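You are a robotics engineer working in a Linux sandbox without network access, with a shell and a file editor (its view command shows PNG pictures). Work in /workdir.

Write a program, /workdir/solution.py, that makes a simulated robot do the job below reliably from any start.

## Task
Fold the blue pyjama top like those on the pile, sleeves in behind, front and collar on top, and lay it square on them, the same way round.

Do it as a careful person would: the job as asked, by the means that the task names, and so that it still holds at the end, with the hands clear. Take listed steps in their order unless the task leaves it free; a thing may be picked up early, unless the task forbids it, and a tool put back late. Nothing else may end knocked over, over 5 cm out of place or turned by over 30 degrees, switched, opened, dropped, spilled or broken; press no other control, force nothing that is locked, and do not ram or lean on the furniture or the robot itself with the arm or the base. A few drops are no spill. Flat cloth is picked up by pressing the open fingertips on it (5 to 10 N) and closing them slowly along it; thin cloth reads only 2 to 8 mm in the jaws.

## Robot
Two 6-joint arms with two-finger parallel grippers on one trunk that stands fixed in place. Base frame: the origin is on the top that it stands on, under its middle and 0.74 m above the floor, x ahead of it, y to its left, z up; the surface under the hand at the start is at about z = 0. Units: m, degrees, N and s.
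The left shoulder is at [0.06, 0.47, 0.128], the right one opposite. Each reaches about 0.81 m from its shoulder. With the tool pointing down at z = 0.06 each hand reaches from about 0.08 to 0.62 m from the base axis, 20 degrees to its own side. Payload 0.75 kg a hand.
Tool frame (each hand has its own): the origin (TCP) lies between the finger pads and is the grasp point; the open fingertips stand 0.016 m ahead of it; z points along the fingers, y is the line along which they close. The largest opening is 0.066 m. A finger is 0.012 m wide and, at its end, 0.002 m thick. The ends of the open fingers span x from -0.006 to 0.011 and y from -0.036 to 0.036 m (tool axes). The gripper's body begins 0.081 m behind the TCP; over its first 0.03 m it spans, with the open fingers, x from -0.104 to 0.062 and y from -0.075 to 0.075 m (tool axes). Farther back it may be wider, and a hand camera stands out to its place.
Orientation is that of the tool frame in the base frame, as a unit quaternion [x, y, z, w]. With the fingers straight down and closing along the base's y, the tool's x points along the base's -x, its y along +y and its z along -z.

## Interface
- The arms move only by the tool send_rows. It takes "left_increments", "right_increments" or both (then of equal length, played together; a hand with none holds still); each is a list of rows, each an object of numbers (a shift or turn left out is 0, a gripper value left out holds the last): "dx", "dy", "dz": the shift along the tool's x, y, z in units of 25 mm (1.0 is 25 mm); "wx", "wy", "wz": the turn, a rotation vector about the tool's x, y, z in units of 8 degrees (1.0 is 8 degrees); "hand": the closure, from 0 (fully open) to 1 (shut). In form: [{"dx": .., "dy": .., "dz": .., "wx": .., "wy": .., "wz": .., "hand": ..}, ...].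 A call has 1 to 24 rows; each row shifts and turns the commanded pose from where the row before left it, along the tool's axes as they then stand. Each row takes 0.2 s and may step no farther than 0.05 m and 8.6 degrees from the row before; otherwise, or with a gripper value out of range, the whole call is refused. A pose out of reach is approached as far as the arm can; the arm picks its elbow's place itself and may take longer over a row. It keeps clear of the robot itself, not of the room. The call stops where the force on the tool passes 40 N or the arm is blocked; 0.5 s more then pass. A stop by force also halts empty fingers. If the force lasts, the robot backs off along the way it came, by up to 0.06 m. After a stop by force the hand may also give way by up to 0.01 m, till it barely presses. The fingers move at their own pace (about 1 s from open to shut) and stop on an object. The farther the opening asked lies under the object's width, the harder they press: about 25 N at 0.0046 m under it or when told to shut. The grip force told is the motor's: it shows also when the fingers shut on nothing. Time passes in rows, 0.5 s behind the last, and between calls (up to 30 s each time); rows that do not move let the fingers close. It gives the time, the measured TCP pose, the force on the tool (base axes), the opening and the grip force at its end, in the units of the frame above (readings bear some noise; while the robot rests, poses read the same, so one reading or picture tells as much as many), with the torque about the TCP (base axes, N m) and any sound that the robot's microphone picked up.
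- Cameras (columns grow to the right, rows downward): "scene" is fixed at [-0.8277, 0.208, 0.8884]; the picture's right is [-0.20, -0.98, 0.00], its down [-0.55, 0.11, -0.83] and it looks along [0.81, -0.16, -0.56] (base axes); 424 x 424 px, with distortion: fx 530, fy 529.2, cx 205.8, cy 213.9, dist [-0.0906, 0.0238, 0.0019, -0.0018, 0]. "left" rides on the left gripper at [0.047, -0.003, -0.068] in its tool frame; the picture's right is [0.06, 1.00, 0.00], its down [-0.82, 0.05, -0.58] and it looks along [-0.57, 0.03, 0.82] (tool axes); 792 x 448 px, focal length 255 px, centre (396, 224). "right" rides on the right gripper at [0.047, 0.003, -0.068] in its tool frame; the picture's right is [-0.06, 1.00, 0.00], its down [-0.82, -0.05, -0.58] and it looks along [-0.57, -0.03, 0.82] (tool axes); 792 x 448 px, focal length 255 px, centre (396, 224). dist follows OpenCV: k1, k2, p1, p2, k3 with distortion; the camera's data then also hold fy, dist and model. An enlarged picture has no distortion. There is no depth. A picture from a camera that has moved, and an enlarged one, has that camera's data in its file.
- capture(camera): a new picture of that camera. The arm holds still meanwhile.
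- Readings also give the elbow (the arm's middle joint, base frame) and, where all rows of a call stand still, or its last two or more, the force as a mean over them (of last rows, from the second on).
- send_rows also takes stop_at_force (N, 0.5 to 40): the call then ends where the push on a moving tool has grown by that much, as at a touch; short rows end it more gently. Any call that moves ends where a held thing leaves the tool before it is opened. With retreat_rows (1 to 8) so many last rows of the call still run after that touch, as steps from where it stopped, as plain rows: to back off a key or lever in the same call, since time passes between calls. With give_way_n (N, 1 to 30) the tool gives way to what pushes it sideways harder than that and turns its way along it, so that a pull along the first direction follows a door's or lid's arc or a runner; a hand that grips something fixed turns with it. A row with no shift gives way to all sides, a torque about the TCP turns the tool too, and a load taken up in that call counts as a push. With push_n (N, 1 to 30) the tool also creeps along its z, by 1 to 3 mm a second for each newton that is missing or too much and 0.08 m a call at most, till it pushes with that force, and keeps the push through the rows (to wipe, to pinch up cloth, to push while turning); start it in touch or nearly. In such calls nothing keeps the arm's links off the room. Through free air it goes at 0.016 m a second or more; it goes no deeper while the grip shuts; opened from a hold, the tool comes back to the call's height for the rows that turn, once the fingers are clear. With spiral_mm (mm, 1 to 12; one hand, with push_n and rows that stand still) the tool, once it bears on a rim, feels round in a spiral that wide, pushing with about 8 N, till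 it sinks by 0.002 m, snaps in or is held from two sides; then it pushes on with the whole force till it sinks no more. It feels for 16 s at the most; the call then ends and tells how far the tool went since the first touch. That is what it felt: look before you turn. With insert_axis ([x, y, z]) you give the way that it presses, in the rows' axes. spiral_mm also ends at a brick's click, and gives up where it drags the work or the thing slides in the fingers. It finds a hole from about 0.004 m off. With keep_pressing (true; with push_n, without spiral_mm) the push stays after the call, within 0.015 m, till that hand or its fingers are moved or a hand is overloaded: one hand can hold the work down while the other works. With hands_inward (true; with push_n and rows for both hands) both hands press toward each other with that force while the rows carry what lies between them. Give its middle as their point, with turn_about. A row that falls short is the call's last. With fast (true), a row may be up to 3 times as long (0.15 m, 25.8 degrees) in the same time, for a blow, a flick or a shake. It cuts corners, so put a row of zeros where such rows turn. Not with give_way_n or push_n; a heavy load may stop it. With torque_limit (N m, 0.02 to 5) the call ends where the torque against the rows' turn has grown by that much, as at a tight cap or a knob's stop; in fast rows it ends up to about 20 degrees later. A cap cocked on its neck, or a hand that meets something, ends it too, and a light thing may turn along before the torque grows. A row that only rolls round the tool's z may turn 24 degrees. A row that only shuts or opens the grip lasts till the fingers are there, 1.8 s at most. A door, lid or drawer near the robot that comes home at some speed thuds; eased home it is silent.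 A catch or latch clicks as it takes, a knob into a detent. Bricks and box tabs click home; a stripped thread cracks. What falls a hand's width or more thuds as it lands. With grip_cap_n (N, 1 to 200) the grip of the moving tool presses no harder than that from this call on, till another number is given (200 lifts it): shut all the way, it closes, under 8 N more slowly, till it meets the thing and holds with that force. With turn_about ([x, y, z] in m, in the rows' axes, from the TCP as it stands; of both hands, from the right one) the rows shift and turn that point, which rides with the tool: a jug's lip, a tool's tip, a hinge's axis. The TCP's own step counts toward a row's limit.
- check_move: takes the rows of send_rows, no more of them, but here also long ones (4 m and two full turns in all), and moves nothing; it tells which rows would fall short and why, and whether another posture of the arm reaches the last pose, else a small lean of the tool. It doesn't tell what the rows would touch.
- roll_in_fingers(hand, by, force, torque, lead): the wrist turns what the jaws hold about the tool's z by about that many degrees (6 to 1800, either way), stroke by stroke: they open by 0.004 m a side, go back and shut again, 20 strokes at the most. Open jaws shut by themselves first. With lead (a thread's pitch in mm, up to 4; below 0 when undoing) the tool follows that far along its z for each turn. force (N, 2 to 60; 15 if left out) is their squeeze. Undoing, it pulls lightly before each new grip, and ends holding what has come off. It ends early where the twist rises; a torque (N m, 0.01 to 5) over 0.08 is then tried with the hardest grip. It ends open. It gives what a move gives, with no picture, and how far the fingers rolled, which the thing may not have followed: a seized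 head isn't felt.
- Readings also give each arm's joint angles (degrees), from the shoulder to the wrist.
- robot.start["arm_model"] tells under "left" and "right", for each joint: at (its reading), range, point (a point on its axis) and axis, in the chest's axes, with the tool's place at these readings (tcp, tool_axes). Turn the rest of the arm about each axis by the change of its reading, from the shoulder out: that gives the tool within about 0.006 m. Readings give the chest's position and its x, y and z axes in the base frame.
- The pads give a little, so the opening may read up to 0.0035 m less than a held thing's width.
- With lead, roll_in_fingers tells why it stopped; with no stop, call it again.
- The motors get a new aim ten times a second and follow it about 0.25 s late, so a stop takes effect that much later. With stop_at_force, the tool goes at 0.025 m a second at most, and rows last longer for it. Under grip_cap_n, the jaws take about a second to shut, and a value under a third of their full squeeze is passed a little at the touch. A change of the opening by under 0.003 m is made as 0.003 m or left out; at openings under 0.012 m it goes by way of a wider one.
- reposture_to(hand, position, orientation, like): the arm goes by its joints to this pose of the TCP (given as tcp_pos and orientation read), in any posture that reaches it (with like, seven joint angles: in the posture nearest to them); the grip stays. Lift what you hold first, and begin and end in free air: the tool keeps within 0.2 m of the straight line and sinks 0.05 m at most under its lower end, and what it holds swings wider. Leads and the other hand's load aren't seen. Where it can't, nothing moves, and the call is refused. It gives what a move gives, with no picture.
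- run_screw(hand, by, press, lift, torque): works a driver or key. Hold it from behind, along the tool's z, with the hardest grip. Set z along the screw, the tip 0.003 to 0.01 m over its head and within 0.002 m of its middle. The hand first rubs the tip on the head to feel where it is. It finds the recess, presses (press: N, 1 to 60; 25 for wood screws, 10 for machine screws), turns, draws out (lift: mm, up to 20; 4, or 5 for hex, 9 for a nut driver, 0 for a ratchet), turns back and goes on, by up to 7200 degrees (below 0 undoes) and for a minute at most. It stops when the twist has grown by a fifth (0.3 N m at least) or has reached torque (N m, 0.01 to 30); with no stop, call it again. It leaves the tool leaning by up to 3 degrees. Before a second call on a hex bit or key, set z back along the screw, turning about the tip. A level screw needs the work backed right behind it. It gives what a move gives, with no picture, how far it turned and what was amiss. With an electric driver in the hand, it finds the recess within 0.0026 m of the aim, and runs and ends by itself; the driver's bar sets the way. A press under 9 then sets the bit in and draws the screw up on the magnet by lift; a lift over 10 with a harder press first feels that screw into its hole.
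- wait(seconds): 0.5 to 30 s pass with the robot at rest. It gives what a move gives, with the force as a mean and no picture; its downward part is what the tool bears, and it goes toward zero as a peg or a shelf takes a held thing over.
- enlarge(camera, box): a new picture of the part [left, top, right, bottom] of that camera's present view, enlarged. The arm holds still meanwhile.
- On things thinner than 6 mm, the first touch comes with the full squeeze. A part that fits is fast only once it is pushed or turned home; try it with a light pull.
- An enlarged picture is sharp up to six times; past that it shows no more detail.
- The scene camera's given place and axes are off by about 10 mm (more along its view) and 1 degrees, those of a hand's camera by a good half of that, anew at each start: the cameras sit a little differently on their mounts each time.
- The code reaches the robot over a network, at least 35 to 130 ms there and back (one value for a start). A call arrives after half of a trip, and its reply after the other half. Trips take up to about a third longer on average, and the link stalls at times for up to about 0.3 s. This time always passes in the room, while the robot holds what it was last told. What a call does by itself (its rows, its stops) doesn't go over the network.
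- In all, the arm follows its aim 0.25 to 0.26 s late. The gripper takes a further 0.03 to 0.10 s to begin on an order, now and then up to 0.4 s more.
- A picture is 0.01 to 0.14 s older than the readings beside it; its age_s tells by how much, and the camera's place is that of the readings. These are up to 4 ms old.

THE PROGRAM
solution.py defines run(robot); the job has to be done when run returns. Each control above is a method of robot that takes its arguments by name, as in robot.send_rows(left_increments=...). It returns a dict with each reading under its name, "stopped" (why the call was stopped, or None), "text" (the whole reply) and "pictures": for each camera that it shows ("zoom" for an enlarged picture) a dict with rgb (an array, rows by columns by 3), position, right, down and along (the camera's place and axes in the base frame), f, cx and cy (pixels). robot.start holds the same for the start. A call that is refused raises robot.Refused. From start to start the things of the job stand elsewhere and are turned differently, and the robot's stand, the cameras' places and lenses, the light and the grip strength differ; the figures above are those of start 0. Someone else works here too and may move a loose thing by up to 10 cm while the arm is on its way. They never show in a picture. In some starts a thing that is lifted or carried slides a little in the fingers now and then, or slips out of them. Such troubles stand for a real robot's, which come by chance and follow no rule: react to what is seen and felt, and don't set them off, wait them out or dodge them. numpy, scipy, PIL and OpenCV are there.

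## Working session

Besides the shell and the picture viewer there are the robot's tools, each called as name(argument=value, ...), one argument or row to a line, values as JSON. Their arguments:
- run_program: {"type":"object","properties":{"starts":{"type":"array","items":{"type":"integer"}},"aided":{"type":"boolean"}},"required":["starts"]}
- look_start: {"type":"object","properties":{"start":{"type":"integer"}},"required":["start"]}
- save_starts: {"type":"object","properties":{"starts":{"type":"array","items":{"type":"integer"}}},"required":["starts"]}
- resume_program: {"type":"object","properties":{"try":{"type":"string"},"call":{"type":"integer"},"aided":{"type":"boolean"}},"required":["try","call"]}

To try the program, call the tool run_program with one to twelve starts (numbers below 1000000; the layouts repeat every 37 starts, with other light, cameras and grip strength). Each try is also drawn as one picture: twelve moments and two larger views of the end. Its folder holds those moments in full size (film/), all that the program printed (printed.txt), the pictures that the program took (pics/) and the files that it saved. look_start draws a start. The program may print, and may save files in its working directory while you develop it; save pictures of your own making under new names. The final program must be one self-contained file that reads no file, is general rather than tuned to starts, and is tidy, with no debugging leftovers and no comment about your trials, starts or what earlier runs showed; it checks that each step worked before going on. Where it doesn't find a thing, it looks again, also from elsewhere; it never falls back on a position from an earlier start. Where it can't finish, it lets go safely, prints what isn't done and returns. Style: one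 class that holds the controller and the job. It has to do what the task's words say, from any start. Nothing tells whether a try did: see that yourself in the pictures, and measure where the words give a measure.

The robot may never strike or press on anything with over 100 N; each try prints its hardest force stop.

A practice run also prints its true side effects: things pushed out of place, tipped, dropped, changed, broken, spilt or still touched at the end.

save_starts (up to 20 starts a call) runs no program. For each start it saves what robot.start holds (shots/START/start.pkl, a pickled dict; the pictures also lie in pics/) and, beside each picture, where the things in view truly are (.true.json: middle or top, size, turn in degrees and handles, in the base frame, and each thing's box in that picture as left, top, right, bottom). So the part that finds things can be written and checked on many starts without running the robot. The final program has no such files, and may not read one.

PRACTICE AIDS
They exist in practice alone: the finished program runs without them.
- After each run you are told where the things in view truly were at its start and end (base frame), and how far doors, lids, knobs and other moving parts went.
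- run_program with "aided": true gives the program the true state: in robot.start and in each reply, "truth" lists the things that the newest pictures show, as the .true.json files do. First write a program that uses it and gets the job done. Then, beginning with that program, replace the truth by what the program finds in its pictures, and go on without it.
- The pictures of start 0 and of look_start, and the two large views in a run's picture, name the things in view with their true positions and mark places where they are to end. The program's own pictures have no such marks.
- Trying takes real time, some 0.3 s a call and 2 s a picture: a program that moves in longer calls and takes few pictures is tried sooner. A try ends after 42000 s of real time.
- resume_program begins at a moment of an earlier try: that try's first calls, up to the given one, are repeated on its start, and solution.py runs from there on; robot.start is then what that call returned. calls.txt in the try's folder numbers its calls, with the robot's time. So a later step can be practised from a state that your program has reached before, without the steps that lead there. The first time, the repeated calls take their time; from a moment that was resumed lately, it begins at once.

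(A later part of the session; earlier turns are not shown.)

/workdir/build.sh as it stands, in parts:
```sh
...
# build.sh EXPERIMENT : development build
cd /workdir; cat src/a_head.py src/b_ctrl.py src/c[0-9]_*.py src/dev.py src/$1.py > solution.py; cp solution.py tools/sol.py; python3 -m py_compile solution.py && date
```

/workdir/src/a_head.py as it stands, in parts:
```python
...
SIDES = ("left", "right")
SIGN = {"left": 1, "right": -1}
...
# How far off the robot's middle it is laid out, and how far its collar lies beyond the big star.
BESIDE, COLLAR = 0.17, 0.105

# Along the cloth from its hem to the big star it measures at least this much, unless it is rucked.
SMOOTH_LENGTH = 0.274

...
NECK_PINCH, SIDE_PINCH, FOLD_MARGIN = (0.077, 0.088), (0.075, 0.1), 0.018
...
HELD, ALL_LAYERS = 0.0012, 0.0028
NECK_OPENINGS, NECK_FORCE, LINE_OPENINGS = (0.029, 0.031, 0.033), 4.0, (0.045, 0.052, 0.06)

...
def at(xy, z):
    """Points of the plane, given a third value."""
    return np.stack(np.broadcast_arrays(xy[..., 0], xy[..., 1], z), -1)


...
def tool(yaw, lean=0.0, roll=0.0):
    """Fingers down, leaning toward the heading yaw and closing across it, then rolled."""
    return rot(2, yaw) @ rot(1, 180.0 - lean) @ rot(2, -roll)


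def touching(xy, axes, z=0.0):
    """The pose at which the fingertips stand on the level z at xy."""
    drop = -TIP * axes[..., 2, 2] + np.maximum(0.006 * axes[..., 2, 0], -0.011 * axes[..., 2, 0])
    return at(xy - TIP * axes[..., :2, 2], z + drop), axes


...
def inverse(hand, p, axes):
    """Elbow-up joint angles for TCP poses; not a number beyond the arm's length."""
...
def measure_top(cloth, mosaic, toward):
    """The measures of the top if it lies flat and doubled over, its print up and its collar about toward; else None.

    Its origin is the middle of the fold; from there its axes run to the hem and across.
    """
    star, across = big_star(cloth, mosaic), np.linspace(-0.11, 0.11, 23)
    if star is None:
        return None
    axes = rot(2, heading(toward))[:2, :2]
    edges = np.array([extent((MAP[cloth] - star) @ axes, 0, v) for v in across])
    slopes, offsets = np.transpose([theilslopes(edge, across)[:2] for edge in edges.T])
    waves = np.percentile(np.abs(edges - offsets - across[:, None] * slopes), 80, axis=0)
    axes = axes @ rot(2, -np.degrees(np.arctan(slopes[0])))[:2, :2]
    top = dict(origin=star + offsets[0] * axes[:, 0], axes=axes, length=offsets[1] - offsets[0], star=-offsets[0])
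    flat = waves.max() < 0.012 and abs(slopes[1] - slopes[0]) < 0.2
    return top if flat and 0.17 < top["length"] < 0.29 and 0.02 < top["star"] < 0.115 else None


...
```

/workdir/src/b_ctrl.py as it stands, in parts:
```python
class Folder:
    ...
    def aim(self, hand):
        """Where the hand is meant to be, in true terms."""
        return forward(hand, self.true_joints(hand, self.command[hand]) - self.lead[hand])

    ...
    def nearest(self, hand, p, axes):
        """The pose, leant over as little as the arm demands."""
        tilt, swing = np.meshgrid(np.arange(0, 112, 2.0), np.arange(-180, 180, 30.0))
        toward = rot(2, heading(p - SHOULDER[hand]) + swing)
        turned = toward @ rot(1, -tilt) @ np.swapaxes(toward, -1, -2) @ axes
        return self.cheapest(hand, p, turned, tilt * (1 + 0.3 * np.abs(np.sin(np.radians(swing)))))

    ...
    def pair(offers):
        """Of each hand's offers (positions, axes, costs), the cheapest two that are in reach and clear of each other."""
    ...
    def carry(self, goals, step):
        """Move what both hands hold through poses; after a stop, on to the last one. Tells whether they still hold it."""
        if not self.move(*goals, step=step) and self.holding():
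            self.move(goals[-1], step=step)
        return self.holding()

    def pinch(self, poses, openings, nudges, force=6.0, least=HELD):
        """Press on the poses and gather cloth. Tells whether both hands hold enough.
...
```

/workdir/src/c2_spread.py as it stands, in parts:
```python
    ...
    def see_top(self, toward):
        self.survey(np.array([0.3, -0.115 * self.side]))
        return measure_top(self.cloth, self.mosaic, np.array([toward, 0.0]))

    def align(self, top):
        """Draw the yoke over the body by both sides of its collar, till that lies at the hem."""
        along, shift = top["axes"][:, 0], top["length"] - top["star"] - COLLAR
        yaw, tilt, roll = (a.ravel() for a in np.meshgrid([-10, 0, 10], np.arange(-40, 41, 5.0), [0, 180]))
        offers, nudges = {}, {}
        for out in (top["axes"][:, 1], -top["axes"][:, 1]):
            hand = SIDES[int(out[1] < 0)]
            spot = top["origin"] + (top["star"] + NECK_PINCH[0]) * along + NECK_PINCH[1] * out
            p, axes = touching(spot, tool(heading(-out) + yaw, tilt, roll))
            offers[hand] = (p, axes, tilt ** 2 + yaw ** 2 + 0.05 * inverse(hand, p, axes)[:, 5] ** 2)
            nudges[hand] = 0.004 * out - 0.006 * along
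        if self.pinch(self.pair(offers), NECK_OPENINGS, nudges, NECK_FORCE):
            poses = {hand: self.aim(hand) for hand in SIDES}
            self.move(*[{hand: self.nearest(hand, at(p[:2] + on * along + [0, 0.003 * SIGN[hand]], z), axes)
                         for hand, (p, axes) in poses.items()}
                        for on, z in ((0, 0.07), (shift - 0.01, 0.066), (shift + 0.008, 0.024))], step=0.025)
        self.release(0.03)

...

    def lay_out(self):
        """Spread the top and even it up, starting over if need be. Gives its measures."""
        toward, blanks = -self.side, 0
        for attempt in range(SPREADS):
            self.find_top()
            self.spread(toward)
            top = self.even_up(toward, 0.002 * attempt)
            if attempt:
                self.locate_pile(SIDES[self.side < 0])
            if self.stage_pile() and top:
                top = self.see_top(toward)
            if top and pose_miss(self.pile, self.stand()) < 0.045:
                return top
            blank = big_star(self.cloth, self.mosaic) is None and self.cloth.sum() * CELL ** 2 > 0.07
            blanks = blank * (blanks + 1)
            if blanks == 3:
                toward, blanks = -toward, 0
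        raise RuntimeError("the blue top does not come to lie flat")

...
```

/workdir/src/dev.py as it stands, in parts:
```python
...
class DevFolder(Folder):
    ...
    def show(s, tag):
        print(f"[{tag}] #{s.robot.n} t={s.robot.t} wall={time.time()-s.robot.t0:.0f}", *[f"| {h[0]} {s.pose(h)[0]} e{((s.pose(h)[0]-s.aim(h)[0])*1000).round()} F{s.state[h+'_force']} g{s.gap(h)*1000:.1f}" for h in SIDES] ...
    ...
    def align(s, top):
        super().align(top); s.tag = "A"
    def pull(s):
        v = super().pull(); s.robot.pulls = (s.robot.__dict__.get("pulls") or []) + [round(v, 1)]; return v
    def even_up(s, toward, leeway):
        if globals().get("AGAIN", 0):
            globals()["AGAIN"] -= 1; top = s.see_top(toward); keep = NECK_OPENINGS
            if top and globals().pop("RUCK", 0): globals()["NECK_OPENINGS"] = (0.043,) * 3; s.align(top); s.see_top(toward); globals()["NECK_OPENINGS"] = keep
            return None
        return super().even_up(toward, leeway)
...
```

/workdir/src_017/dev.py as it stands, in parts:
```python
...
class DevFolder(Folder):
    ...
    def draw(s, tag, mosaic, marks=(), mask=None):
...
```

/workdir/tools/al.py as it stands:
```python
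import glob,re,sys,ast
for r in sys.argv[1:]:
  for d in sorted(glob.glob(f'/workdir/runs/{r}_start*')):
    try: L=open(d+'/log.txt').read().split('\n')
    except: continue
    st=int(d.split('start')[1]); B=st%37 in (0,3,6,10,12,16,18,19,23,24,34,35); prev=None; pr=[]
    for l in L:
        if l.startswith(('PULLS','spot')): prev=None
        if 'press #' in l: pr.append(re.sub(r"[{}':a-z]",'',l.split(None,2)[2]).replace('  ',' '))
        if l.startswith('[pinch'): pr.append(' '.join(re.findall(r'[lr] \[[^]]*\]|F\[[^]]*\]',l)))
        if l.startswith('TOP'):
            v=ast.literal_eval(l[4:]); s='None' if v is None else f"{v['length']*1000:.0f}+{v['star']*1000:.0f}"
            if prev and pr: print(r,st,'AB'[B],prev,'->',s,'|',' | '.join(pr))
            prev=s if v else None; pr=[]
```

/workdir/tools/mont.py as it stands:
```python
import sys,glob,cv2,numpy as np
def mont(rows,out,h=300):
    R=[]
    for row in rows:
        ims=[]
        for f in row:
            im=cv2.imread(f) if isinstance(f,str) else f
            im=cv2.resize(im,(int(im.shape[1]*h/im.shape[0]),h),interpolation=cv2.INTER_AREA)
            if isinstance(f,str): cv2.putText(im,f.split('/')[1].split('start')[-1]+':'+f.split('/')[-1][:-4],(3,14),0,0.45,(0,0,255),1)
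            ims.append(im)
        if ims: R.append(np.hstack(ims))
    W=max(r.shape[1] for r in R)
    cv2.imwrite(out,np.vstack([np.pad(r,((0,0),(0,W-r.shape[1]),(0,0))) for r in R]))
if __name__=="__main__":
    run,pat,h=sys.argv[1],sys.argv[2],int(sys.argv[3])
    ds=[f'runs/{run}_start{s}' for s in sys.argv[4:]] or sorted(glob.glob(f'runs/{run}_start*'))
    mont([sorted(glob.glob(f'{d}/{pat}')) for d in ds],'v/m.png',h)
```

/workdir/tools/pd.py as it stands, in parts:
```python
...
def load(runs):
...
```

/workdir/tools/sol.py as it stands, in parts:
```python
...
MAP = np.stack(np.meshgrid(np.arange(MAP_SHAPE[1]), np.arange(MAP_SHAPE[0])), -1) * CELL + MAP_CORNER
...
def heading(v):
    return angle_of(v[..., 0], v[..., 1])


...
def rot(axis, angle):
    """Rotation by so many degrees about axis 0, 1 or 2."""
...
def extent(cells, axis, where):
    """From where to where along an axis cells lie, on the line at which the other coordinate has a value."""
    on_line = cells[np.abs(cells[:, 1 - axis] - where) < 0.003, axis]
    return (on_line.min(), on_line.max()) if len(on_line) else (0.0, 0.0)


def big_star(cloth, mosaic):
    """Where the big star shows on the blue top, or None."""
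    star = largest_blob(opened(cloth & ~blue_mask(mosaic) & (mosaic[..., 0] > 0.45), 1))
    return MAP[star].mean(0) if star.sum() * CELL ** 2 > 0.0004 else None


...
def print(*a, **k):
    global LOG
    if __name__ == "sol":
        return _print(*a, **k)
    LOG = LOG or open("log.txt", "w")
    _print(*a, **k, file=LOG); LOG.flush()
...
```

View /workdir/v/v1.png

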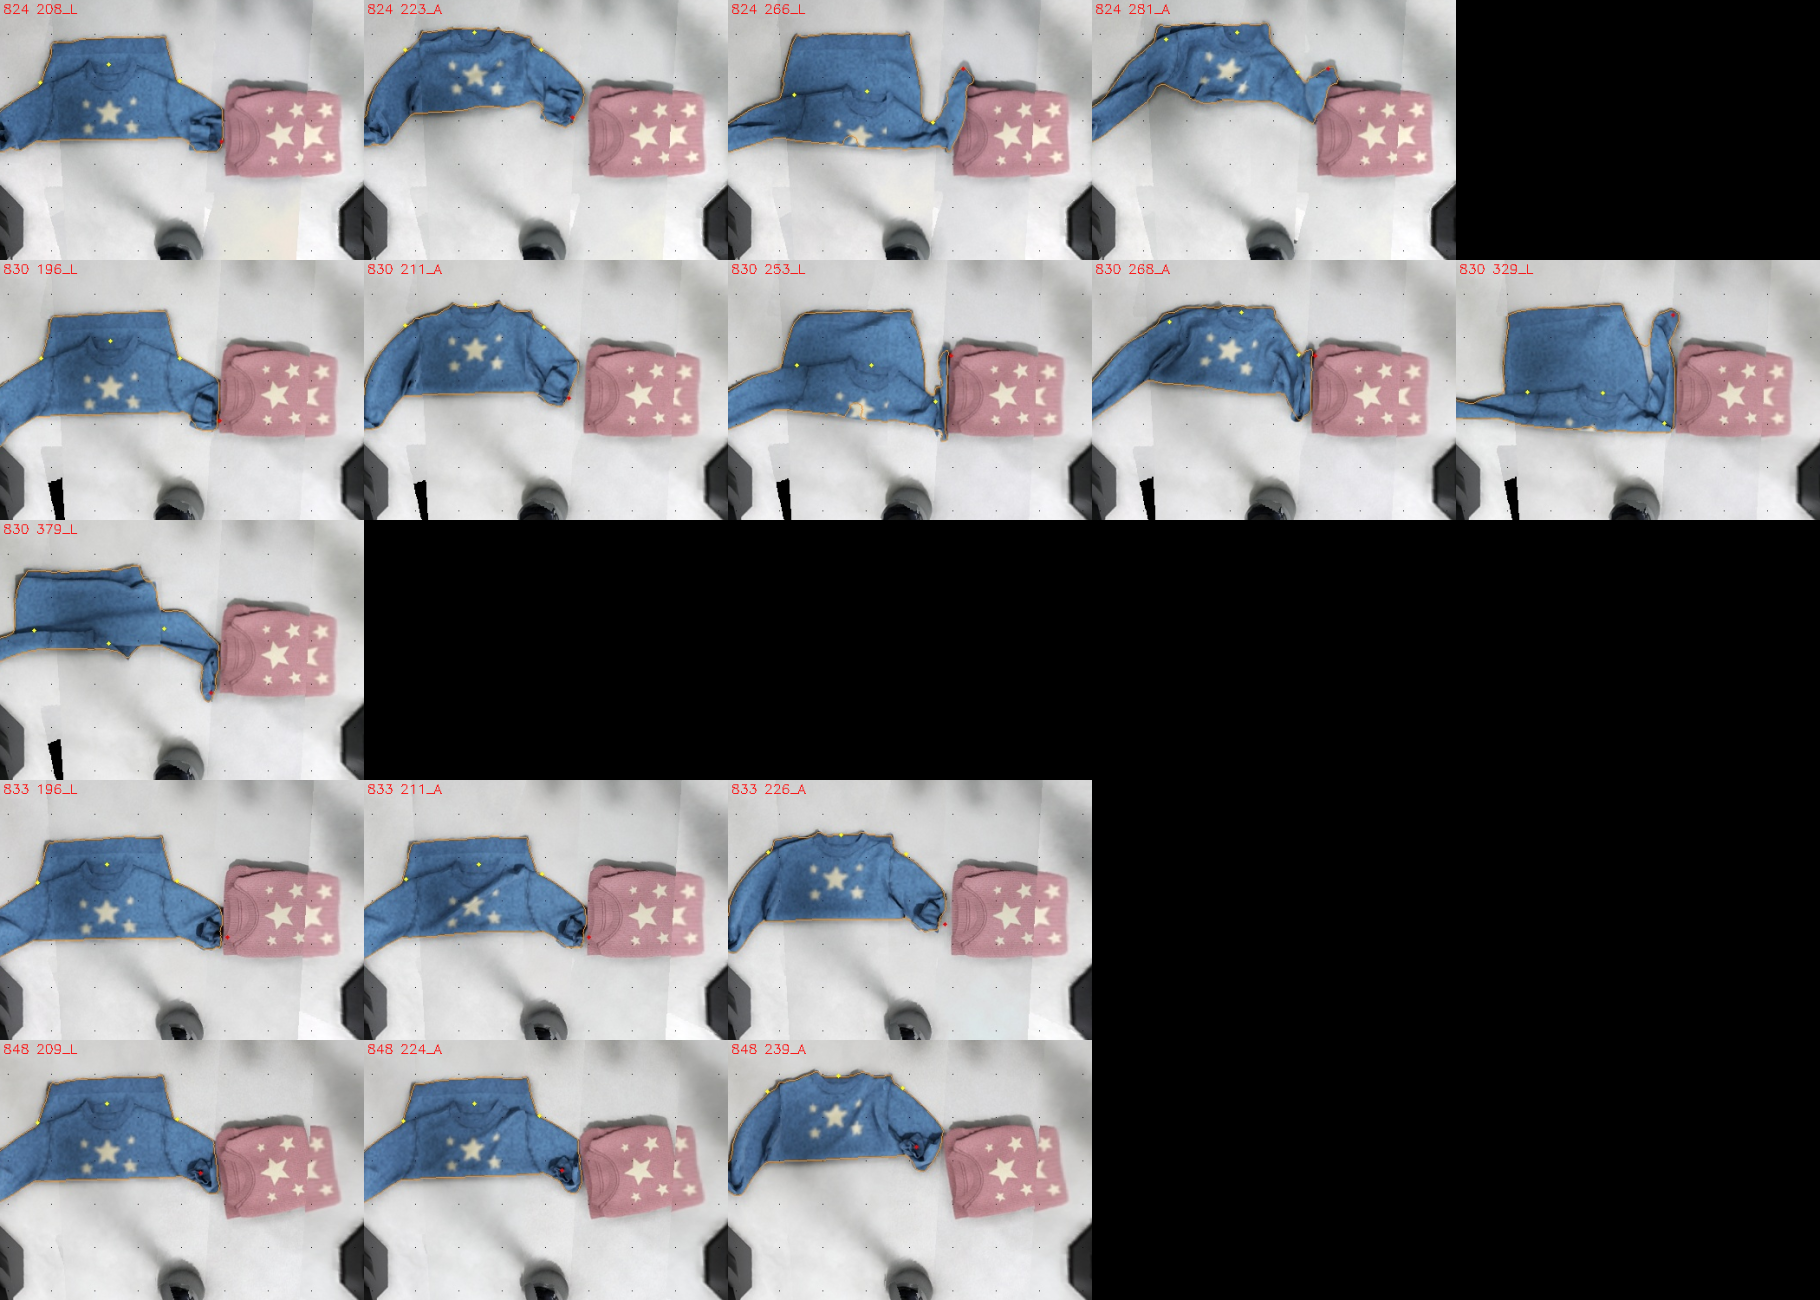

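```bash
cd /workdir; for s in 833 848 830; do echo == $s; grep -v "carry\|truth\|^push\|seen\|misses" runs/055_start$s/log.txt | awk '/^\[L\]/{f=1} f' | head -$([ $s = 830 ] && echo 40 || echo 8) | cut -c1-250; done; grep -A1 "^\[A\]\|^\[L\]" runs/055_start830/log.txt | grep truth | head -4;  grep -A1 "^\[A\]\|^\[L\]" runs/055_start824/log.txt | grep truth
```

```text
== 833
[L] #196 t=208.2 wall=1904 | l [0.305 0.441 0.338] e[ 1.  4. -2.] F[3.7, -0.7, 4.2] g65.9 | r [ 0.303 -0.084  0.361] e[ 0. -0.  3.] F[-6.7, -8.0, -8.2] g66.0
TOP {'origin': [0.212, 0.172], 'axes': [[1.0, -0.02], [0.02, 1.0]], 'length': 0.232, 'star': 0.061}
      press #200 29 {'left': 4.6, 'right': 3.2}
[pinch True] #200 t=220.0 wall=2310 | l [0.348 0.26  0.017] e[-2. -2.  1.] F[0.1, -0.5, 7.2] g4.6 | r [0.348 0.08  0.024] e[-5.  1. -1.] F[4.3, 7.7, 5.9] g3.2
   #201 send_rows []: stopped in row 4 (left hand): the held thing left the tool; the commanded pose is now the measured one
[A] #211 t=231.1 wall=2460 | l [0.299 0.438 0.343] e[-4.  2.  1.] F[4.6, -0.9, 4.2] g66.0 | r [ 0.302 -0.086  0.359] e[-1. -2.  2.] F[-1.4, -3.4, -2.8] g66.0
TOP {'origin': [0.226, 0.164], 'axes': [[0.999, -0.053], [0.053, 0.999]], 'length': 0.218, 'star': 0.061}
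      press #215 29 {'left': 3.6, 'right': 4.6}
== 848
[L] #209 t=213.4 wall=1846 | l [0.305 0.437 0.337] e[ 1.  2. -3.] F[5.7, -2.5, 4.1] g66.1 | r [ 0.301 -0.087  0.361] e[-1. -3.  3.] F[-5.9, -7.6, -6.4] g66.1
TOP {'origin': [0.258, 0.17], 'axes': [[1.0, -0.025], [0.025, 1.0]], 'length': 0.234, 'star': 0.061}
      press #213 29 {'left': 5.9, 'right': 4.6}
[pinch True] #213 t=225.1 wall=2250 | l [0.393 0.259 0.019] e[-2. -2.  0.] F[3.9, -3.1, 5.5] g5.9 | r [0.394 0.078 0.024] e[-3.  1. -1.] F[5.6, 8.5, 7.0] g4.6
   #214 send_rows []: stopped in row 4 (left hand): the held thing left the tool; the commanded pose is now the measured one
[A] #224 t=235.9 wall=2387 | l [0.3   0.434 0.343] e[-3. -0.  1.] F[3.3, -0.4, 3.6] g66.1 | r [ 0.3   -0.088  0.362] e[-2. -4.  4.] F[-4.3, -5.8, -6.8] g66.1
TOP {'origin': [0.264, 0.167], 'axes': [[0.999, -0.033], [0.033, 0.999]], 'length': 0.226, 'star': 0.061}
      press #228 29 {'left': 5.3, 'right': 4.6}
== 830
[L] #196 t=205.8 wall=1970 | l [0.304 0.436 0.339] e[ 2. -1. -2.] F[5.7, -1.8, 5.9] g66.0 | r [ 0.303 -0.086  0.358] e[-0. -2.  0.] F[-5.5, -8.4, -6.4] g66.0
TOP {'origin': [0.224, 0.163], 'axes': [[1.0, -0.013], [0.013, 1.0]], 'length': 0.234, 'star': 0.059}
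      press #200 29 {'left': 6.0, 'right': 3.3}
[pinch True] #200 t=217.5 wall=2502 | l [0.358 0.248 0.019] e[-2. -2.  0.] F[2.0, -4.2, 8.7] g6.0 | r [0.359 0.073 0.021] e[-5.  3. -0.] F[4.3, 9.1, 6.7] g3.3
[A] #211 t=229.0 wall=2684 | l [0.305 0.438 0.346] e[2. 1. 4.] F[5.0, -1.3, 5.1] g66.0 | r [ 0.302 -0.086  0.363] e[-1. -2.  4.] F[-5.5, -7.5, -6.2] g66.0
TOP None
[heap] #219 t=234.7 wall=2692 | l [0.301 0.512 0.337] e[-1.  0. -3.] F[4.9, 0.7, 4.9] g66.0 | r [ 0.303 -0.094  0.402] e[-0. -0.  4.] F[-0.6, -0.5, -4.2] g66.0
      press #223 66 {'left': 6.5, 'right': 4.0}
[pinch True] #223 t=252.5 wall=3211 | l [0.229 0.495 0.018] e[-0. -4.  5.] F[1.2, -0.4, 9.1] g6.5 | r [ 0.359 -0.051  0.021] e[-1.  1.  1.] F[-1.3, 0.0, 6.7] g4.0
PULLS 0.332 8.7 2.7 1.8 4.1 7.3 7.6 6.4 11.3
[hung] #241 t=272.9 wall=3959 | l [0.317 0.474 0.425] e[-3. -1.  5.] F[2.4, -4.8, 2.2] g6.5 | r [ 0.32  -0.244  0.418] e[-0.  1. -2.] F[2.4, 6.5, 4.0] g3.9
[L] #253 t=287.6 wall=4141 | l [0.308 0.438 0.338] e[ 4.  1. -2.] F[4.7, -0.6, 4.1] g66.0 | r [ 0.304 -0.084  0.358] e[ 1. -0.  0.] F[-4.5, -5.6, -4.6] g65.5
TOP {'origin': [0.212, 0.105], 'axes': [[0.994, 0.114], [-0.114, 0.994]], 'length': 0.248, 'star': 0.024}
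      press #257 29 {'left': 5.8, 'right': 4.6}
[pinch True] #257 t=300.4 wall=4274 | l [0.321 0.185 0.021] e[-4.  1.  1.] F[-0.7, 0.3, 5.8] g5.8 | r [0.301 0.006 0.02 ] e[-2.  2.  0.] F[-2.0, -4.0, 7.9] g4.6
[A] #268 t=316.5 wall=4467 | l [0.299 0.439 0.343] e[-2.  2.  2.] F[4.4, -1.7, 3.6] g66.0 | r [ 0.301 -0.084  0.36 ] e[-2. -0.  2.] F[-5.7, -7.6, -7.6] g66.0
TOP {'origin': [0.279, 0.112], 'axes': [[0.994, 0.114], [-0.114, 0.994]], 'length': 0.192, 'star': 0.092}
spot [ 0.279 -0.203  0.635] [ 0.28  -0.198  1.   ]
      press #280 45 {'left': 1.8, 'right': 5.6}
      press #284 52 {'left': 2.2}
      press #288 60 {'left': 2.2}
[pinch False] #288 t=354.1 wall=4944 | l [0.433 0.001 0.019] e[ 3.  5. -1.] F[4.7, -3.8, 7.9] g2.2 | r [0.293 0.007 0.02 ] e[3. 3. 6.] F[-1.4, -2.2, 10.6] g5.6
FOLD False
[heap] #299 t=369.0 wall=5030 | l [0.302 0.48  0.347] e[-1. -1.  4.] F[6.0, -0.4, 5.9] g66.0 | r [ 0.304 -0.144  0.43 ] e[ 1. -1.  3.] F[-3.2, -2.9, -6.9] g65.7
      press #303 66 {'left': 3.9, 'right': 4.0}
[pinch True] #303 t=381.5 wall=5243 | l [0.226 0.463 0.019] e[-2. -1.  4.] F[2.4, -3.9, 8.0] g3.9 | r [ 0.365 -0.051  0.02 ] e[-1.  0.  0.] F[-3.7, -3.7, 6.2] g4.0
PULLS 0.302 7.3 1.9 1.7 2.9 6.9 12.9
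[hung] #317 t=396.3 wall=5560 | l [0.317 0.441 0.425] e[-3. -4.  5.] F[3.0, -5.3, 1.0] g3.9 | r [ 0.321 -0.214  0.418] e[ 1.  1. -2.] F[4.2, 7.6, 4.1] g4.0
[L] #329 t=410.6 wall=5700 | l [0.305 0.436 0.344] e[ 2. -0.  2.] F[5.1, -1.2, 4.2] g66.0 | r [ 0.306 -0.086  0.361] e[ 2. -2.  3.] F[-5.4, -7.8, -7.8] g66.0
TOP None
[heap] #337 t=416.3 wall=5707 | l [0.299 0.461 0.34 ] e[-2. -2. -1.] F[5.1, -0.8, 5.7] g66.0 | r [ 0.302 -0.107  0.396] e[-1. -2.  3.] F[-4.6, -5.4, -6.4] g66.0
      press #341 66 {'left': 6.3, 'right': 3.3}
[pinch True] #341 t=430.1 wall=5885 | l [0.213 0.539 0.017] e[-1. -2.  5.] F[-1.0, 1.9, 6.2] g6.3 | r [ 0.45  -0.089  0.018] e[ 1. -3. -1.] F[-3.0, -3.8, 5.5] g3.3
PULLS 0.420 5.7 4.5 1.7 0.3 4.0 5.3 5.7 5.6 2.0 5.6 7.1 6.5
[hung] #367 t=458.9 wall=6440 | l [0.317 0.538 0.427] e[-3.  3.  7.] F[-3.5, -3.4, -6.0] g5.7 | r [ 0.318 -0.307  0.416] e[-2. -2. -4.] F[3.5, 3.1, 4.4] g3.2
[L] #379 t=473.8 wall=6587 | l [0.304 0.436 0.344] e[ 2. -0.  2.] F[6.0, -2.1, 6.4] g66.0 | r [ 0.303 -0.086  0.355] e[ 0. -2. -2.] F[-4.5, -7.0, -6.5] g66.0
TOP None
Traceback (most recent call last):
  File "solution.py", line 1598, in experiment
    try: f.fold()
```

```bash
cd /workdir; python3 tools/al.py 041 042 043 045 047 051 | cut -d'|' -f1,2,3 | sed 's/| l \[.*//' | cut -c1-100
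```

```text
043 629 B 234+61 -> 194+92 | 31 6.9, 3.9 
043 631 A 234+59 -> 196+89 | 31 3.6, 6.5 
043 639 B 236+63 -> 200+91 | 31 2.3, 4.0 
043 640 A 234+64 -> 206+89 | 31 7.1, 5.3 
043 641 B 234+60 -> 194+90 | 31 15.8, 15.8 
043 642 A 228+65 -> 200+92 | 31 3.8, 6.1 
043 647 B 230+63 -> 196+92 | 31 7.2, 3.0 
043 651 A 232+63 -> 204+88 | 31 3.4, 3.7 
043 653 B 230+62 -> 196+90 | 31 2.3, 2.3 
043 654 A 232+62 -> 180+72 | 31 3.9, 2.3 
043 654 A 182+74 -> None | 66 4.8, 7.1 
043 654 A 238+53 -> 204+89 | 31 6.0, 4.8 
043 662 A 234+61 -> 196+89 | 31 3.1, 3.6 
043 664 B 234+62 -> 198+90 | 31 2.3, 3.6 
045 667 A 232+61 -> None | 31 4.2, 6.9 
045 667 A 230+54 -> None | 31 5.1, 3.6 
045 667 A 236+62 -> 202+91 | 31 6.6, 5.7 
045 668 A 232+63 -> 202+89 | 31 3.4, 5.2 
045 669 B 232+58 -> 196+89 | 31 6.1, 4.1 
045 670 A 228+63 -> 194+85 | 31 3.2, 8.3 
045 670 A 194+85 -> None | 66 4.8, 4.4 
045 671 A 232+65 -> 200+90 | 31 15.7, 15.1 | 31 5.5 
045 672 B 226+55 -> 214+69 | 31 4.8, 5.7 
045 672 B 214+69 -> 198+85 | 31 5.3, 6.6 
045 675 A 232+62 -> 202+88 | 31 2.1, 5.5 
045 676 B 236+61 -> 198+90 | 31 3.8, 3.5 
045 682 B 234+61 -> 198+88 | 31 3.0, 2.2 
045 684 B 232+59 -> 200+90 | 31 3.2, 4.9 
045 685 B 230+60 -> 194+90 | 31 7.3, 4.2 
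045 699 A 220+65 -> 200+86 | 31 4.6, 3.9 
047 223 A 234+60 -> 198+88 | 31 2.7, 7.6 
047 231 A 234+62 -> 200+88 | 31 3.4, 6.4 
047 631 A 232+59 -> 202+86 | 31 6.5, 5.0 
047 647 B 230+63 -> 196+90 | 31 3.0, 3.4 
047 651 A 234+63 -> 202+89 | 31 3.4, 3.0 
047 662 A 218+69 -> 198+76 | 31 3.4, 3.4 
047 662 A 198+76 -> None | 66 2.2, 5.5 
047 669 B 234+60 -> 196+90 | 31 6.5, 3.1 
047 671 A 234+64 -> 200+90 | 31 6.4, 2.9 
047 675 A 234+63 -> 198+89 | 31 4.9, 4.0 
047 682 B 234+62 -> 200+80 | 31 4.8, 6.3 
047 684 B 236+61 -> 198+91 | 31 0.0, 5.5 | 31 2.1 
047 699 A 220+68 -> 204+86 | 31 2.7, 2.3 
051 704 A 230+63 -> 200+93 | 31 16.4, 14.5 
051 705 A 210+59 -> 208+61 | 31 5.4, 6.0 
051 705 A 208+61 -> 168+62 | 43 6.4, 6.8 
051 705 A 168+62 -> None | 66 6.4, 5.2 
051 706 B 234+60 -> 168+75 | 43 4.5, 3.5 
051 706 B 168+75 -> 174+75 | 31 4.5, 1.9 
051 706 B 174+75 -> None | 66 14.2, 16.3 
051 706 B 150+58 -> None | 66 5.8, 0.0 | 66 7.0 
051 707 A 232+59 -> 160+61 | 43 2.7, 4.0 
051 707 A 160+61 -> None | 31 1.8, 0.0 | 31 1.8 
051 708 A 232+62 -> 200+88 | 31 3.3, 7.0 
051 709 B 222+59 -> 224+64 | 31 2.6, 1.3 
051 709 B 224+64 -> 198+80 | 31 4.5, 5.1 
051 712 A 232+63 -> 200+88 | 31 5.1, 6.0 
051 713 B 236+60 -> 196+90 | 43 4.6, 4.6 
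051 718 A 234+62 -> 198+88 | 31 5.6, 4.3 
051 719 B 232+61 -> 198+91 | 31 5.3, 2.4 
051 721 B 232+61 -> 196+93 | 31 4.8, 4.8 
051 736 A 232+62 -> 154+62 | 43 4.3, 3.5 
051 736 A 154+62 -> 156+63 | 31 15.4, 13.5 | 31 0.3 
051 736 A 156+63 -> 162+64 | 31 0.0, 1.6 | 31 1.4 
051 736 A 162+64 -> 162+64 | 31 0.3, 3.8 | 31 3.0 
051 736 A 162+64 -> None | 66 3.8, 6.2 
```

```bash
cd /workdir; cat > tools/mt.py <<'E'
import sys,glob,pickle; sys.path.insert(0,'/workdir/tools')
from sol import *
for pat in sys.argv[1:]:
  for f in sorted(glob.glob(f'/workdir/runs/{pat}/m*_A.png')):
    n=f.split('/m')[-1][:3]; k=pickle.load(open(glob.glob(f.rsplit('/',1)[0]+f'/k{n}_*.pkl')[0],'rb')); cloth=k['cloth']; mosaic=k['mosaic'].astype('f4')/180
    star=big_star(cloth,mosaic)
    if star is None: print(f,'no star'); continue
    across=np.linspace(-.11,.11,23); axes=rot(2,heading(np.array([-k['side'],0.])))[:2,:2]
    edges=np.array([extent((MAP[cloth]-star)@axes,0,v) for v in across]); slopes,offsets=np.transpose([theilslopes(e,across)[:2] for e in edges.T])
    waves=np.percentile(np.abs(edges-offsets-across[:,None]*slopes),80,axis=0)
    print(f[14:],'off',(offsets*1000).round(),'slope',slopes.round(2),'waves',(waves*1000).round(1),(edges[::2,1]*1000).round())
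E
python3 tools/mt.py '055*' '054*' 045_start667
```

```text
055_start814/m234_A.png off [-101.   99.] slope [-0.04 -0.02] waves [ 0.9 11.4] [ 89.  87.  99. 111. 103.  99.  99. 103. 107.  97.  87.  83.]
055_start817/m210_A.png off [-98.  90.] slope [-0.04 -0.05] waves [2.6 5.8] [ 94.  90.  94. 102.  92.  90.  88.  88.  98.  90.  82.  78.]
055_start820/m224_A.png off [-104.   90.] slope [-0.14 -0.12] waves [1.7 7.1] [100.  98.  96. 104. 102.  94.  88.  88.  86.  90.  76.  70.]
055_start824/m223_A.png off [-74. 106.] slope [-0.08  0.03] waves [4.2 5.4] [ 92. 100. 102. 108. 106. 108. 108. 110. 110. 106. 102. 102.]
055_start824/m281_A.png off [-72. 106.] slope [0.03 0.  ] waves [5.2 2. ] [ 56. 110. 106. 108. 108. 104. 104. 106. 106. 108. 108. 106.]
055_start826/m234_A.png off [-100.   98.] slope [-0.02  0.  ] waves [0.8 8. ] [ 90.  90. 100. 110. 102.  98.  98. 102. 108.  98.  92.  88.]
055_start830/m211_A.png off [-101.  101.] slope [-0.02 -0.04] waves [ 1.3 14. ] [ 89.  91. 101. 111. 103. 101.  99. 101. 107.  95.  83.  79.]
055_start830/m268_A.png off [-92. 100.] slope [0.11 0.  ] waves [2.3 2. ] [ 74. 100. 100.  98. 102. 104. 104.  98. 100. 100. 100.  98.]
055_start832/m248_A.png off [-99.  97.] slope [-0.01 -0.02] waves [ 1.5 10. ] [ 89.  89.  97. 107. 101.  99.  97.  99. 105.  95.  85.  83.]
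055_start833/m211_A.png off [-61. 157.] slope [-0.05 -0.04] waves [2.7 1.7] [159. 159. 159. 161. 159. 159. 157. 155. 155. 153. 153. 151.]
055_start833/m226_A.png off [-92. 102.] slope [ 0.   -0.03] waves [2.  4.2] [100. 102. 106. 104. 104. 102. 100. 106. 102.  96.  98.  96.]
055_start837/m222_A.png off [-98.  94.] slope [-0.01 -0.05] waves [1.  3.3] [ 94.  94.  96. 100.  94.  94.  92.  90.  94.  88.  86.  86.]
055_start838/m216_A.png off [-97.  93.] slope [-0.08 -0.05] waves [2.6 9.3] [ 89.  89.  97. 109.  99.  95.  93.  93. 101.  93.  81.  77.]
055_start848/m224_A.png off [-61. 165.] slope [-0.03 -0.04] waves [1.  3.8] [165. 165. 167. 167. 167. 167. 165. 163. 163. 161. 157. 153.]
055_start848/m239_A.png off [-98.  92.] slope [-0.05 -0.03] waves [0.9 7.4] [ 92.  94. 102. 100.  92.  92.  92.  96. 102.  94.  86.  82.]
055_start849/m218_A.png off [-102.   88.] slope [ 0.   -0.04] waves [2.  4.2] [88. 88. 90. 92. 90. 90. 90. 86. 94. 82. 80. 80.]
054_start779/m217_A.png off [-96. 104.] slope [0.02 0.  ] waves [1.2 6. ] [100.  98. 102. 108. 106. 104. 106. 108. 114. 102.  98.  98.]
054_start781/m207_A.png off [-94.  98.] slope [-0.01 -0.06] waves [0.9 4.6] [100.  98.  98. 100.  98.  98.  96.  94.  92.  92.  88.  86.]
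054_start783/m201_A.png off [-74.  98.] slope [-0.26 -0.22] waves [ 1.9 10.6] [ 96. 112. 116. 112. 118. 106.  98.  94.  88.  90.  76.  62.]
054_start783/m334_A.png off [-100.   48.] slope [-0.06 -0.2 ] waves [2.1 6. ] [78. 72. 68. 62. 52. 48. 48. 44. 42. 38. 34. 34.]
054_start783/m512_A.png off [-103.   89.] slope [0.08 0.03] waves [0.8 4.9] [73. 83. 91. 99. 91. 87. 85. 87. 95. 87. 89. 91.]
054_start786/m218_A.png off [-65.  93.] slope [ 0.03 -0.05] waves [1.5 6.8] [ 87.  95.  95. 103.  93.  91.  91.  95.  99.  91.  85.  81.]
054_start786/m279_A.png off [-98.  94.] slope [0.12 0.01] waves [1.2 5.6] [ 86.  90.  98.  92.  94.  96. 100. 108.  98.  94.  92.  90.]
054_start787/m241_A.png off [-86. 106.] slope [0. 0.] waves [2. 2.] [110. 102. 106. 106. 106. 108. 106. 106. 106. 106. 104. 102.]
054_start787/m298_A.png off [-97.  97.] slope [0.09 0.04] waves [1.8 5. ] [ 89.  93.  97.  93.  91.  95. 101. 109. 103. 101.  97.  95.]
054_start788/m130_A.png off [-95. 101.] slope [-0.05 -0.08] waves [2. 7.] [103. 101. 103. 111. 103. 101.  99. 101. 105.  93.  87.  83.]
054_start788/m224_A.png off [-96. 100.] slope [-0.05 -0.07] waves [2.2 7.4] [100. 100. 102. 110. 104. 100. 100. 100. 104.  92.  86.  82.]
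054_start793/m210_A.png off [-98.  98.] slope [-0.04 -0.03] waves [1.  8.7] [ 94.  92.  98. 108. 100.  98.  96.  98. 106.  94.  86.  84.]
054_start795/m234_A.png off [-80.  84.] slope [0.03 0.  ] waves [ 2.5 10. ] [74. 74. 82. 96. 90. 86. 84. 84. 92. 86. 76. 72.]
054_start795/m294_A.png off [-96.  96.] slope [0.08 0.03] waves [2.4 6.5] [ 76.  90. 100.  96.  96.  98. 102. 110. 102.  98.  96.  92.]
054_start799/m203_A.png off [-98.  94.] slope [-0.05 -0.07] waves [1.5 5.7] [ 96.  96.  94. 100.  96.  94.  92.  90.  98.  88.  80.  78.]
054_start804/m218_A.png off [-96. 102.] slope [ 0. -0.] waves [2. 8.] [ 94.  98. 102. 106. 102. 104. 102. 106. 108.  96.  92.  92.]
045_start667/m210_A.png off [-71. 101.] slope [-0.03  0.07] waves [0.7 2. ] [ 95.  93.  95. 101.  99. 101. 103. 105. 105. 107. 105. 111.]
045_start667/m255_A.png off [-87. 113.] slope [0.24 0.07] waves [52.2  3.1] [101. 103. 107. 111. 115. 113. 111. 113. 115. 117. 117. 119.]
045_start667/m338_A.png off [-91. 111.] slope [0.07 0.06] waves [1.1 2.7] [ 99. 103. 107. 109. 109. 111. 113. 113. 111. 113. 115. 115.]
```

```bash
cd /workdir; python3 tools/pk.py 055 'z0,z1,z2,end#0' 300 v1 833 849 814 832 820
```

```text
(no output)
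```

View /workdir/v/v1.png

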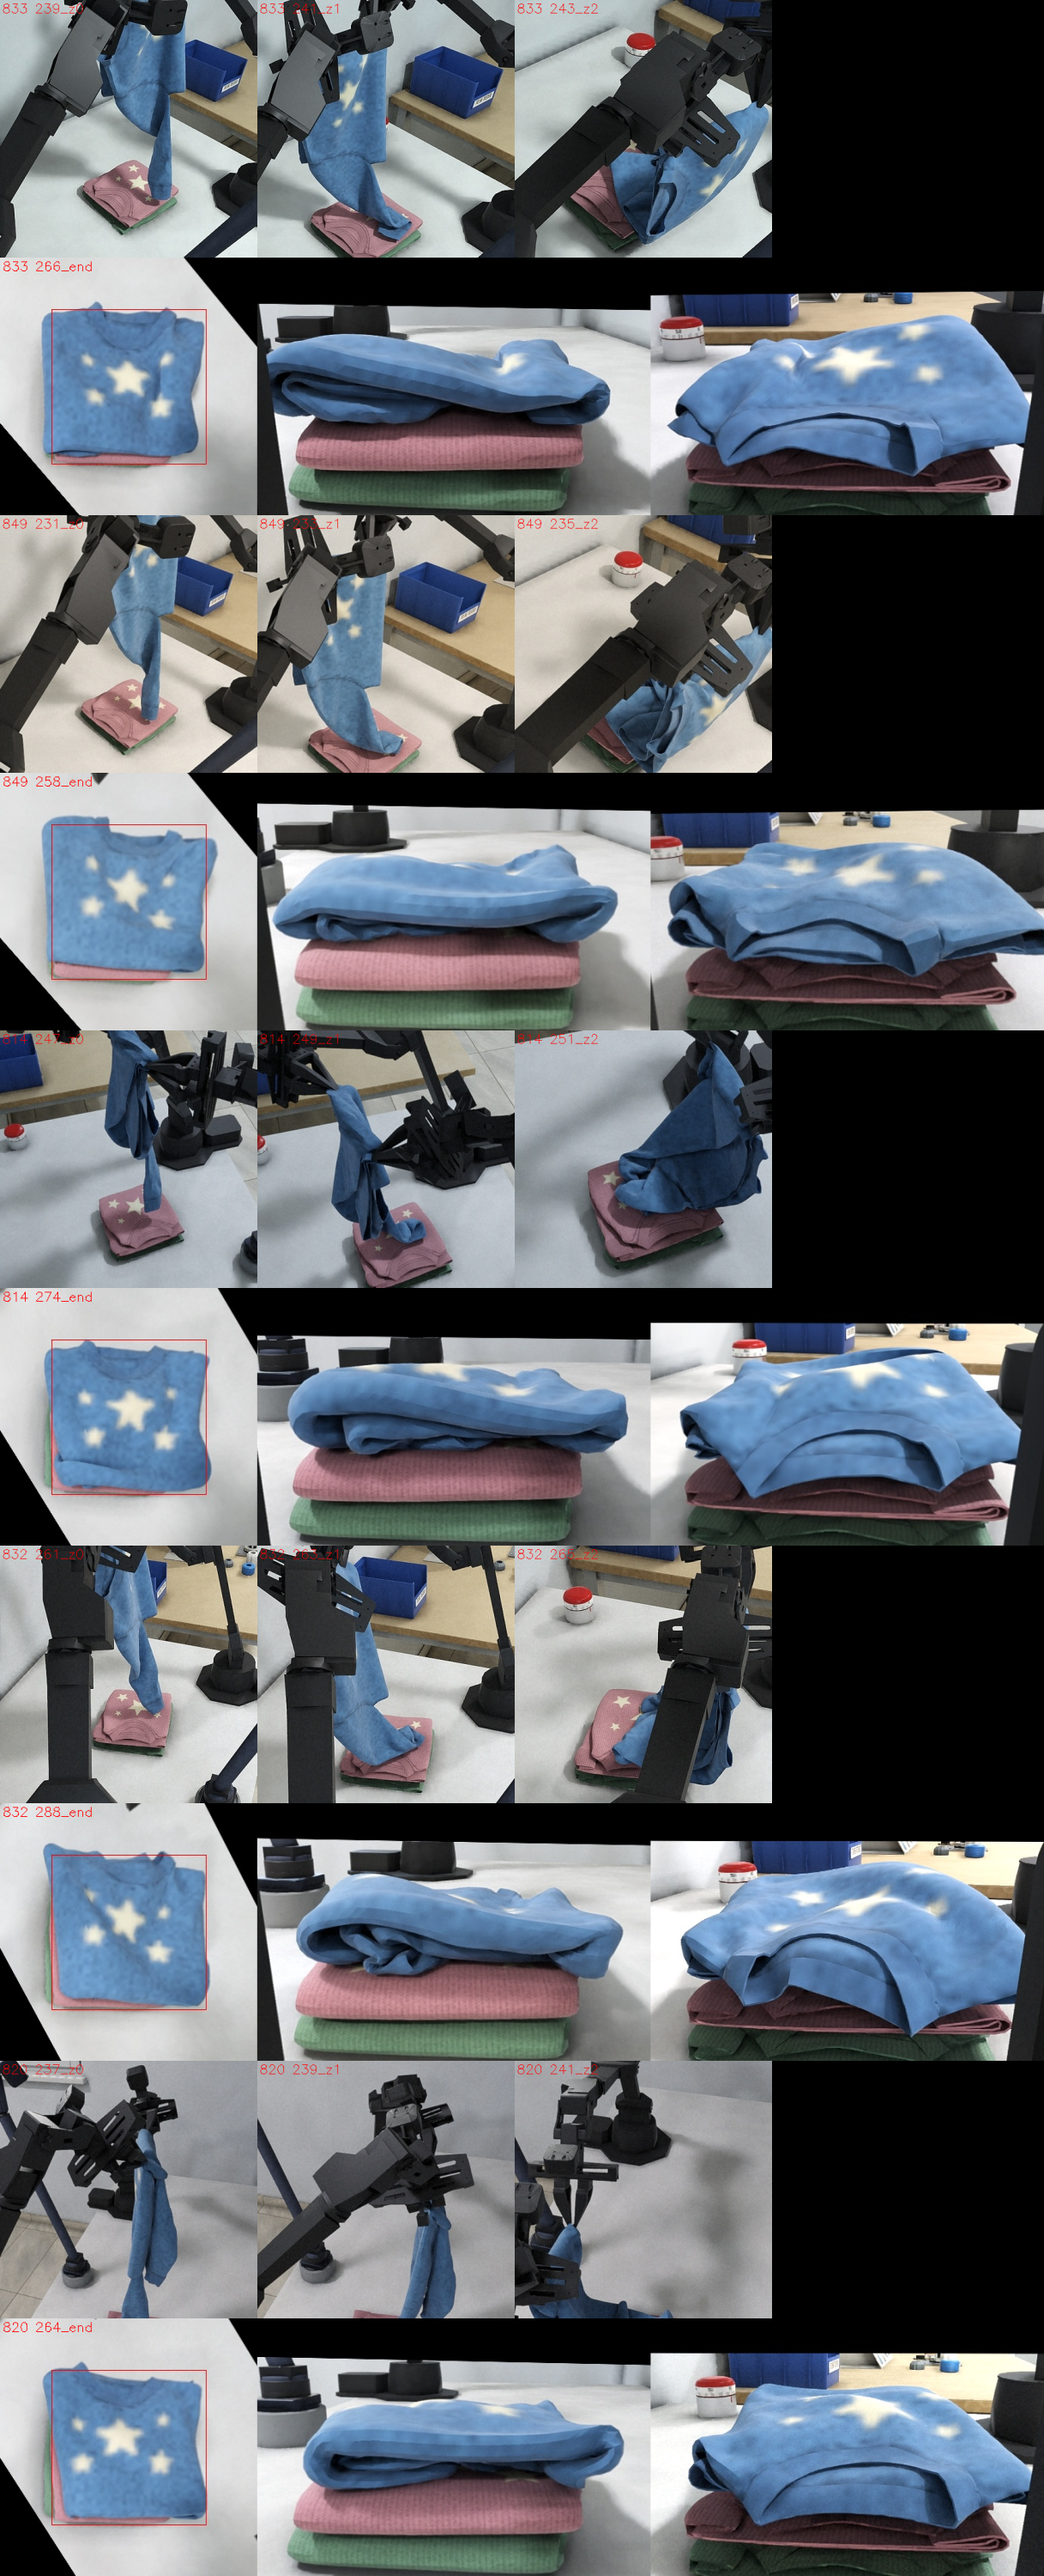

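```bash
cd /workdir; python3 - <<'E'
def sub(f,a,b):
    t=open(f).read(); assert t.count(a)==1,(f,a,t.count(a)); open(f,'w').write(t.replace(a,b))
f='src/c2_spread.py'; t=open(f).read()
a=t.index('    def align(self, top):'); b=t.index('    def lay_out(self):')
t=t[:a]+'''    def draw(self, top, spot, way, openings, force, least):
        """Pinch the lying top at a spot on either side of its middle line, and carry that toward the hem and up."""
        along = top["axes"][:, 0]
        yaw, tilt, roll = (a.ravel() for a in np.meshgrid([-10, 0, 10], np.arange(-40, 41, 5.0), [0, 180]))
        offers, nudges = {}, {}
        for out in (top["axes"][:, 1], -top["axes"][:, 1]):
            hand = SIDES[int(out[1] < 0)]
            p, axes = touching(top["origin"] + spot[0] * along + spot[1] * out, tool(heading(-out) + yaw, tilt, roll))
            offers[hand] = (p, axes, tilt ** 2 + yaw ** 2 + 0.05 * inverse(hand, p, axes)[:, 5] ** 2)
            nudges[hand] = 0.003 * out + 0.004 * np.sign(0.05 - spot[0]) * along
        if self.pinch(self.pair(offers), openings, nudges, force, least):
            poses = {hand: self.aim(hand) for hand in SIDES}
            self.carry([{hand: self.nearest(hand, at(p[:2] + on * along + [0, 0.003 * SIGN[hand]], z), axes)
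                         for hand, (p, axes) in poses.items()} for on, z in way], 0.025)
        self.release(max(openings))

    def align(self, top):
        """Draw the yoke alone over the body, till its collar lies at the hem."""
        shift = top["length"] - top["star"] - COLLAR
        way = [(0, 0.07), (shift - 0.01, 0.066), (shift + 0.008, 0.024)]
        self.draw(top, (top["star"] + NECK_PINCH[0], NECK_PINCH[1]), way, NECK_OPENINGS, NECK_FORCE, HELD)

    def unroll(self, top):
        """Lift the fold and draw it back, so that a hem that has turned under comes out again."""
        self.draw(top, FOLD_PINCH, UNROLL_WAY, LINE_OPENINGS, LINE_FORCE, HELD)

    def even_up(self, toward, leeway):
        """Align and smooth the top as it lies after spreading. Gives its measures, or None if that fails."""
        top = self.see_top(toward)
        if not top or top["star"] > 0.085 or abs(self.side * top["origin"][1] + BESIDE) > 0.075 + 3 * leeway:
            return None
        for slack in leeway + 0.002 * np.arange(8):
            if top["length"] - top["star"] > COLLAR + 0.014:
                self.align(top)
            elif top["length"] + top["star"] < SMOOTH_LENGTH - slack:
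                self.unroll(top)
            else:
                return top
            top = self.see_top(toward)
            if not top:
                break
        return None

'''+t[b:]
open(f,'w').write(t)
f='src/a_head.py'
sub(f,'SMOOTH_LENGTH = 0.274','SMOOTH_LENGTH = 0.279\nFOLD_PINCH, LINE_FORCE, UNROLL_WAY = (0.022, 0.1), 6.0, [(0.015, 0.08), (0.03, 0.13), (-0.02, 0.11), (-0.05, 0.06), (-0.06, 0.024)]')
sub(f,'flat = waves.max() < 0.012 and','flat = (waves < [0.012, 0.022]).all() and')
sub(f,'BESIDE, COLLAR = 0.17, 0.105','BESIDE, COLLAR = 0.17, 0.109')
sub(f,'(0.029, 0.031, 0.033), 4.0','(0.024, 0.027, 0.03, 0.033), 4.0')
sub('src/dev.py','''    def pull(s):''','''    def unroll(s, top):
        print("UNROLL"); super().unroll(top); s.tag = "U"
    def release(s, *a):
        s.show("release"); super().release(*a)
    def pull(s):''')
sub('src/dev.py','''        super().align(top); s.tag = "A"''','''        keep = NECK_OPENINGS
        if globals().pop("RUCK1", 0): globals()["NECK_OPENINGS"] = (0.043,) * 3
        super().align(top); s.tag = "A"; globals()["NECK_OPENINGS"] = keep''')
E
grep -n "heading(-out)" src_041/c2_spread.py src_054/c2_spread.py
```

```text
src_041/c2_spread.py:75:            p, axes = touching(spot, tool(heading(-out) + yaw, tilt, roll))
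src_054/c2_spread.py:91:            p, axes = touching(spot, tool(heading(-out) + yaw, tilt, roll))
```

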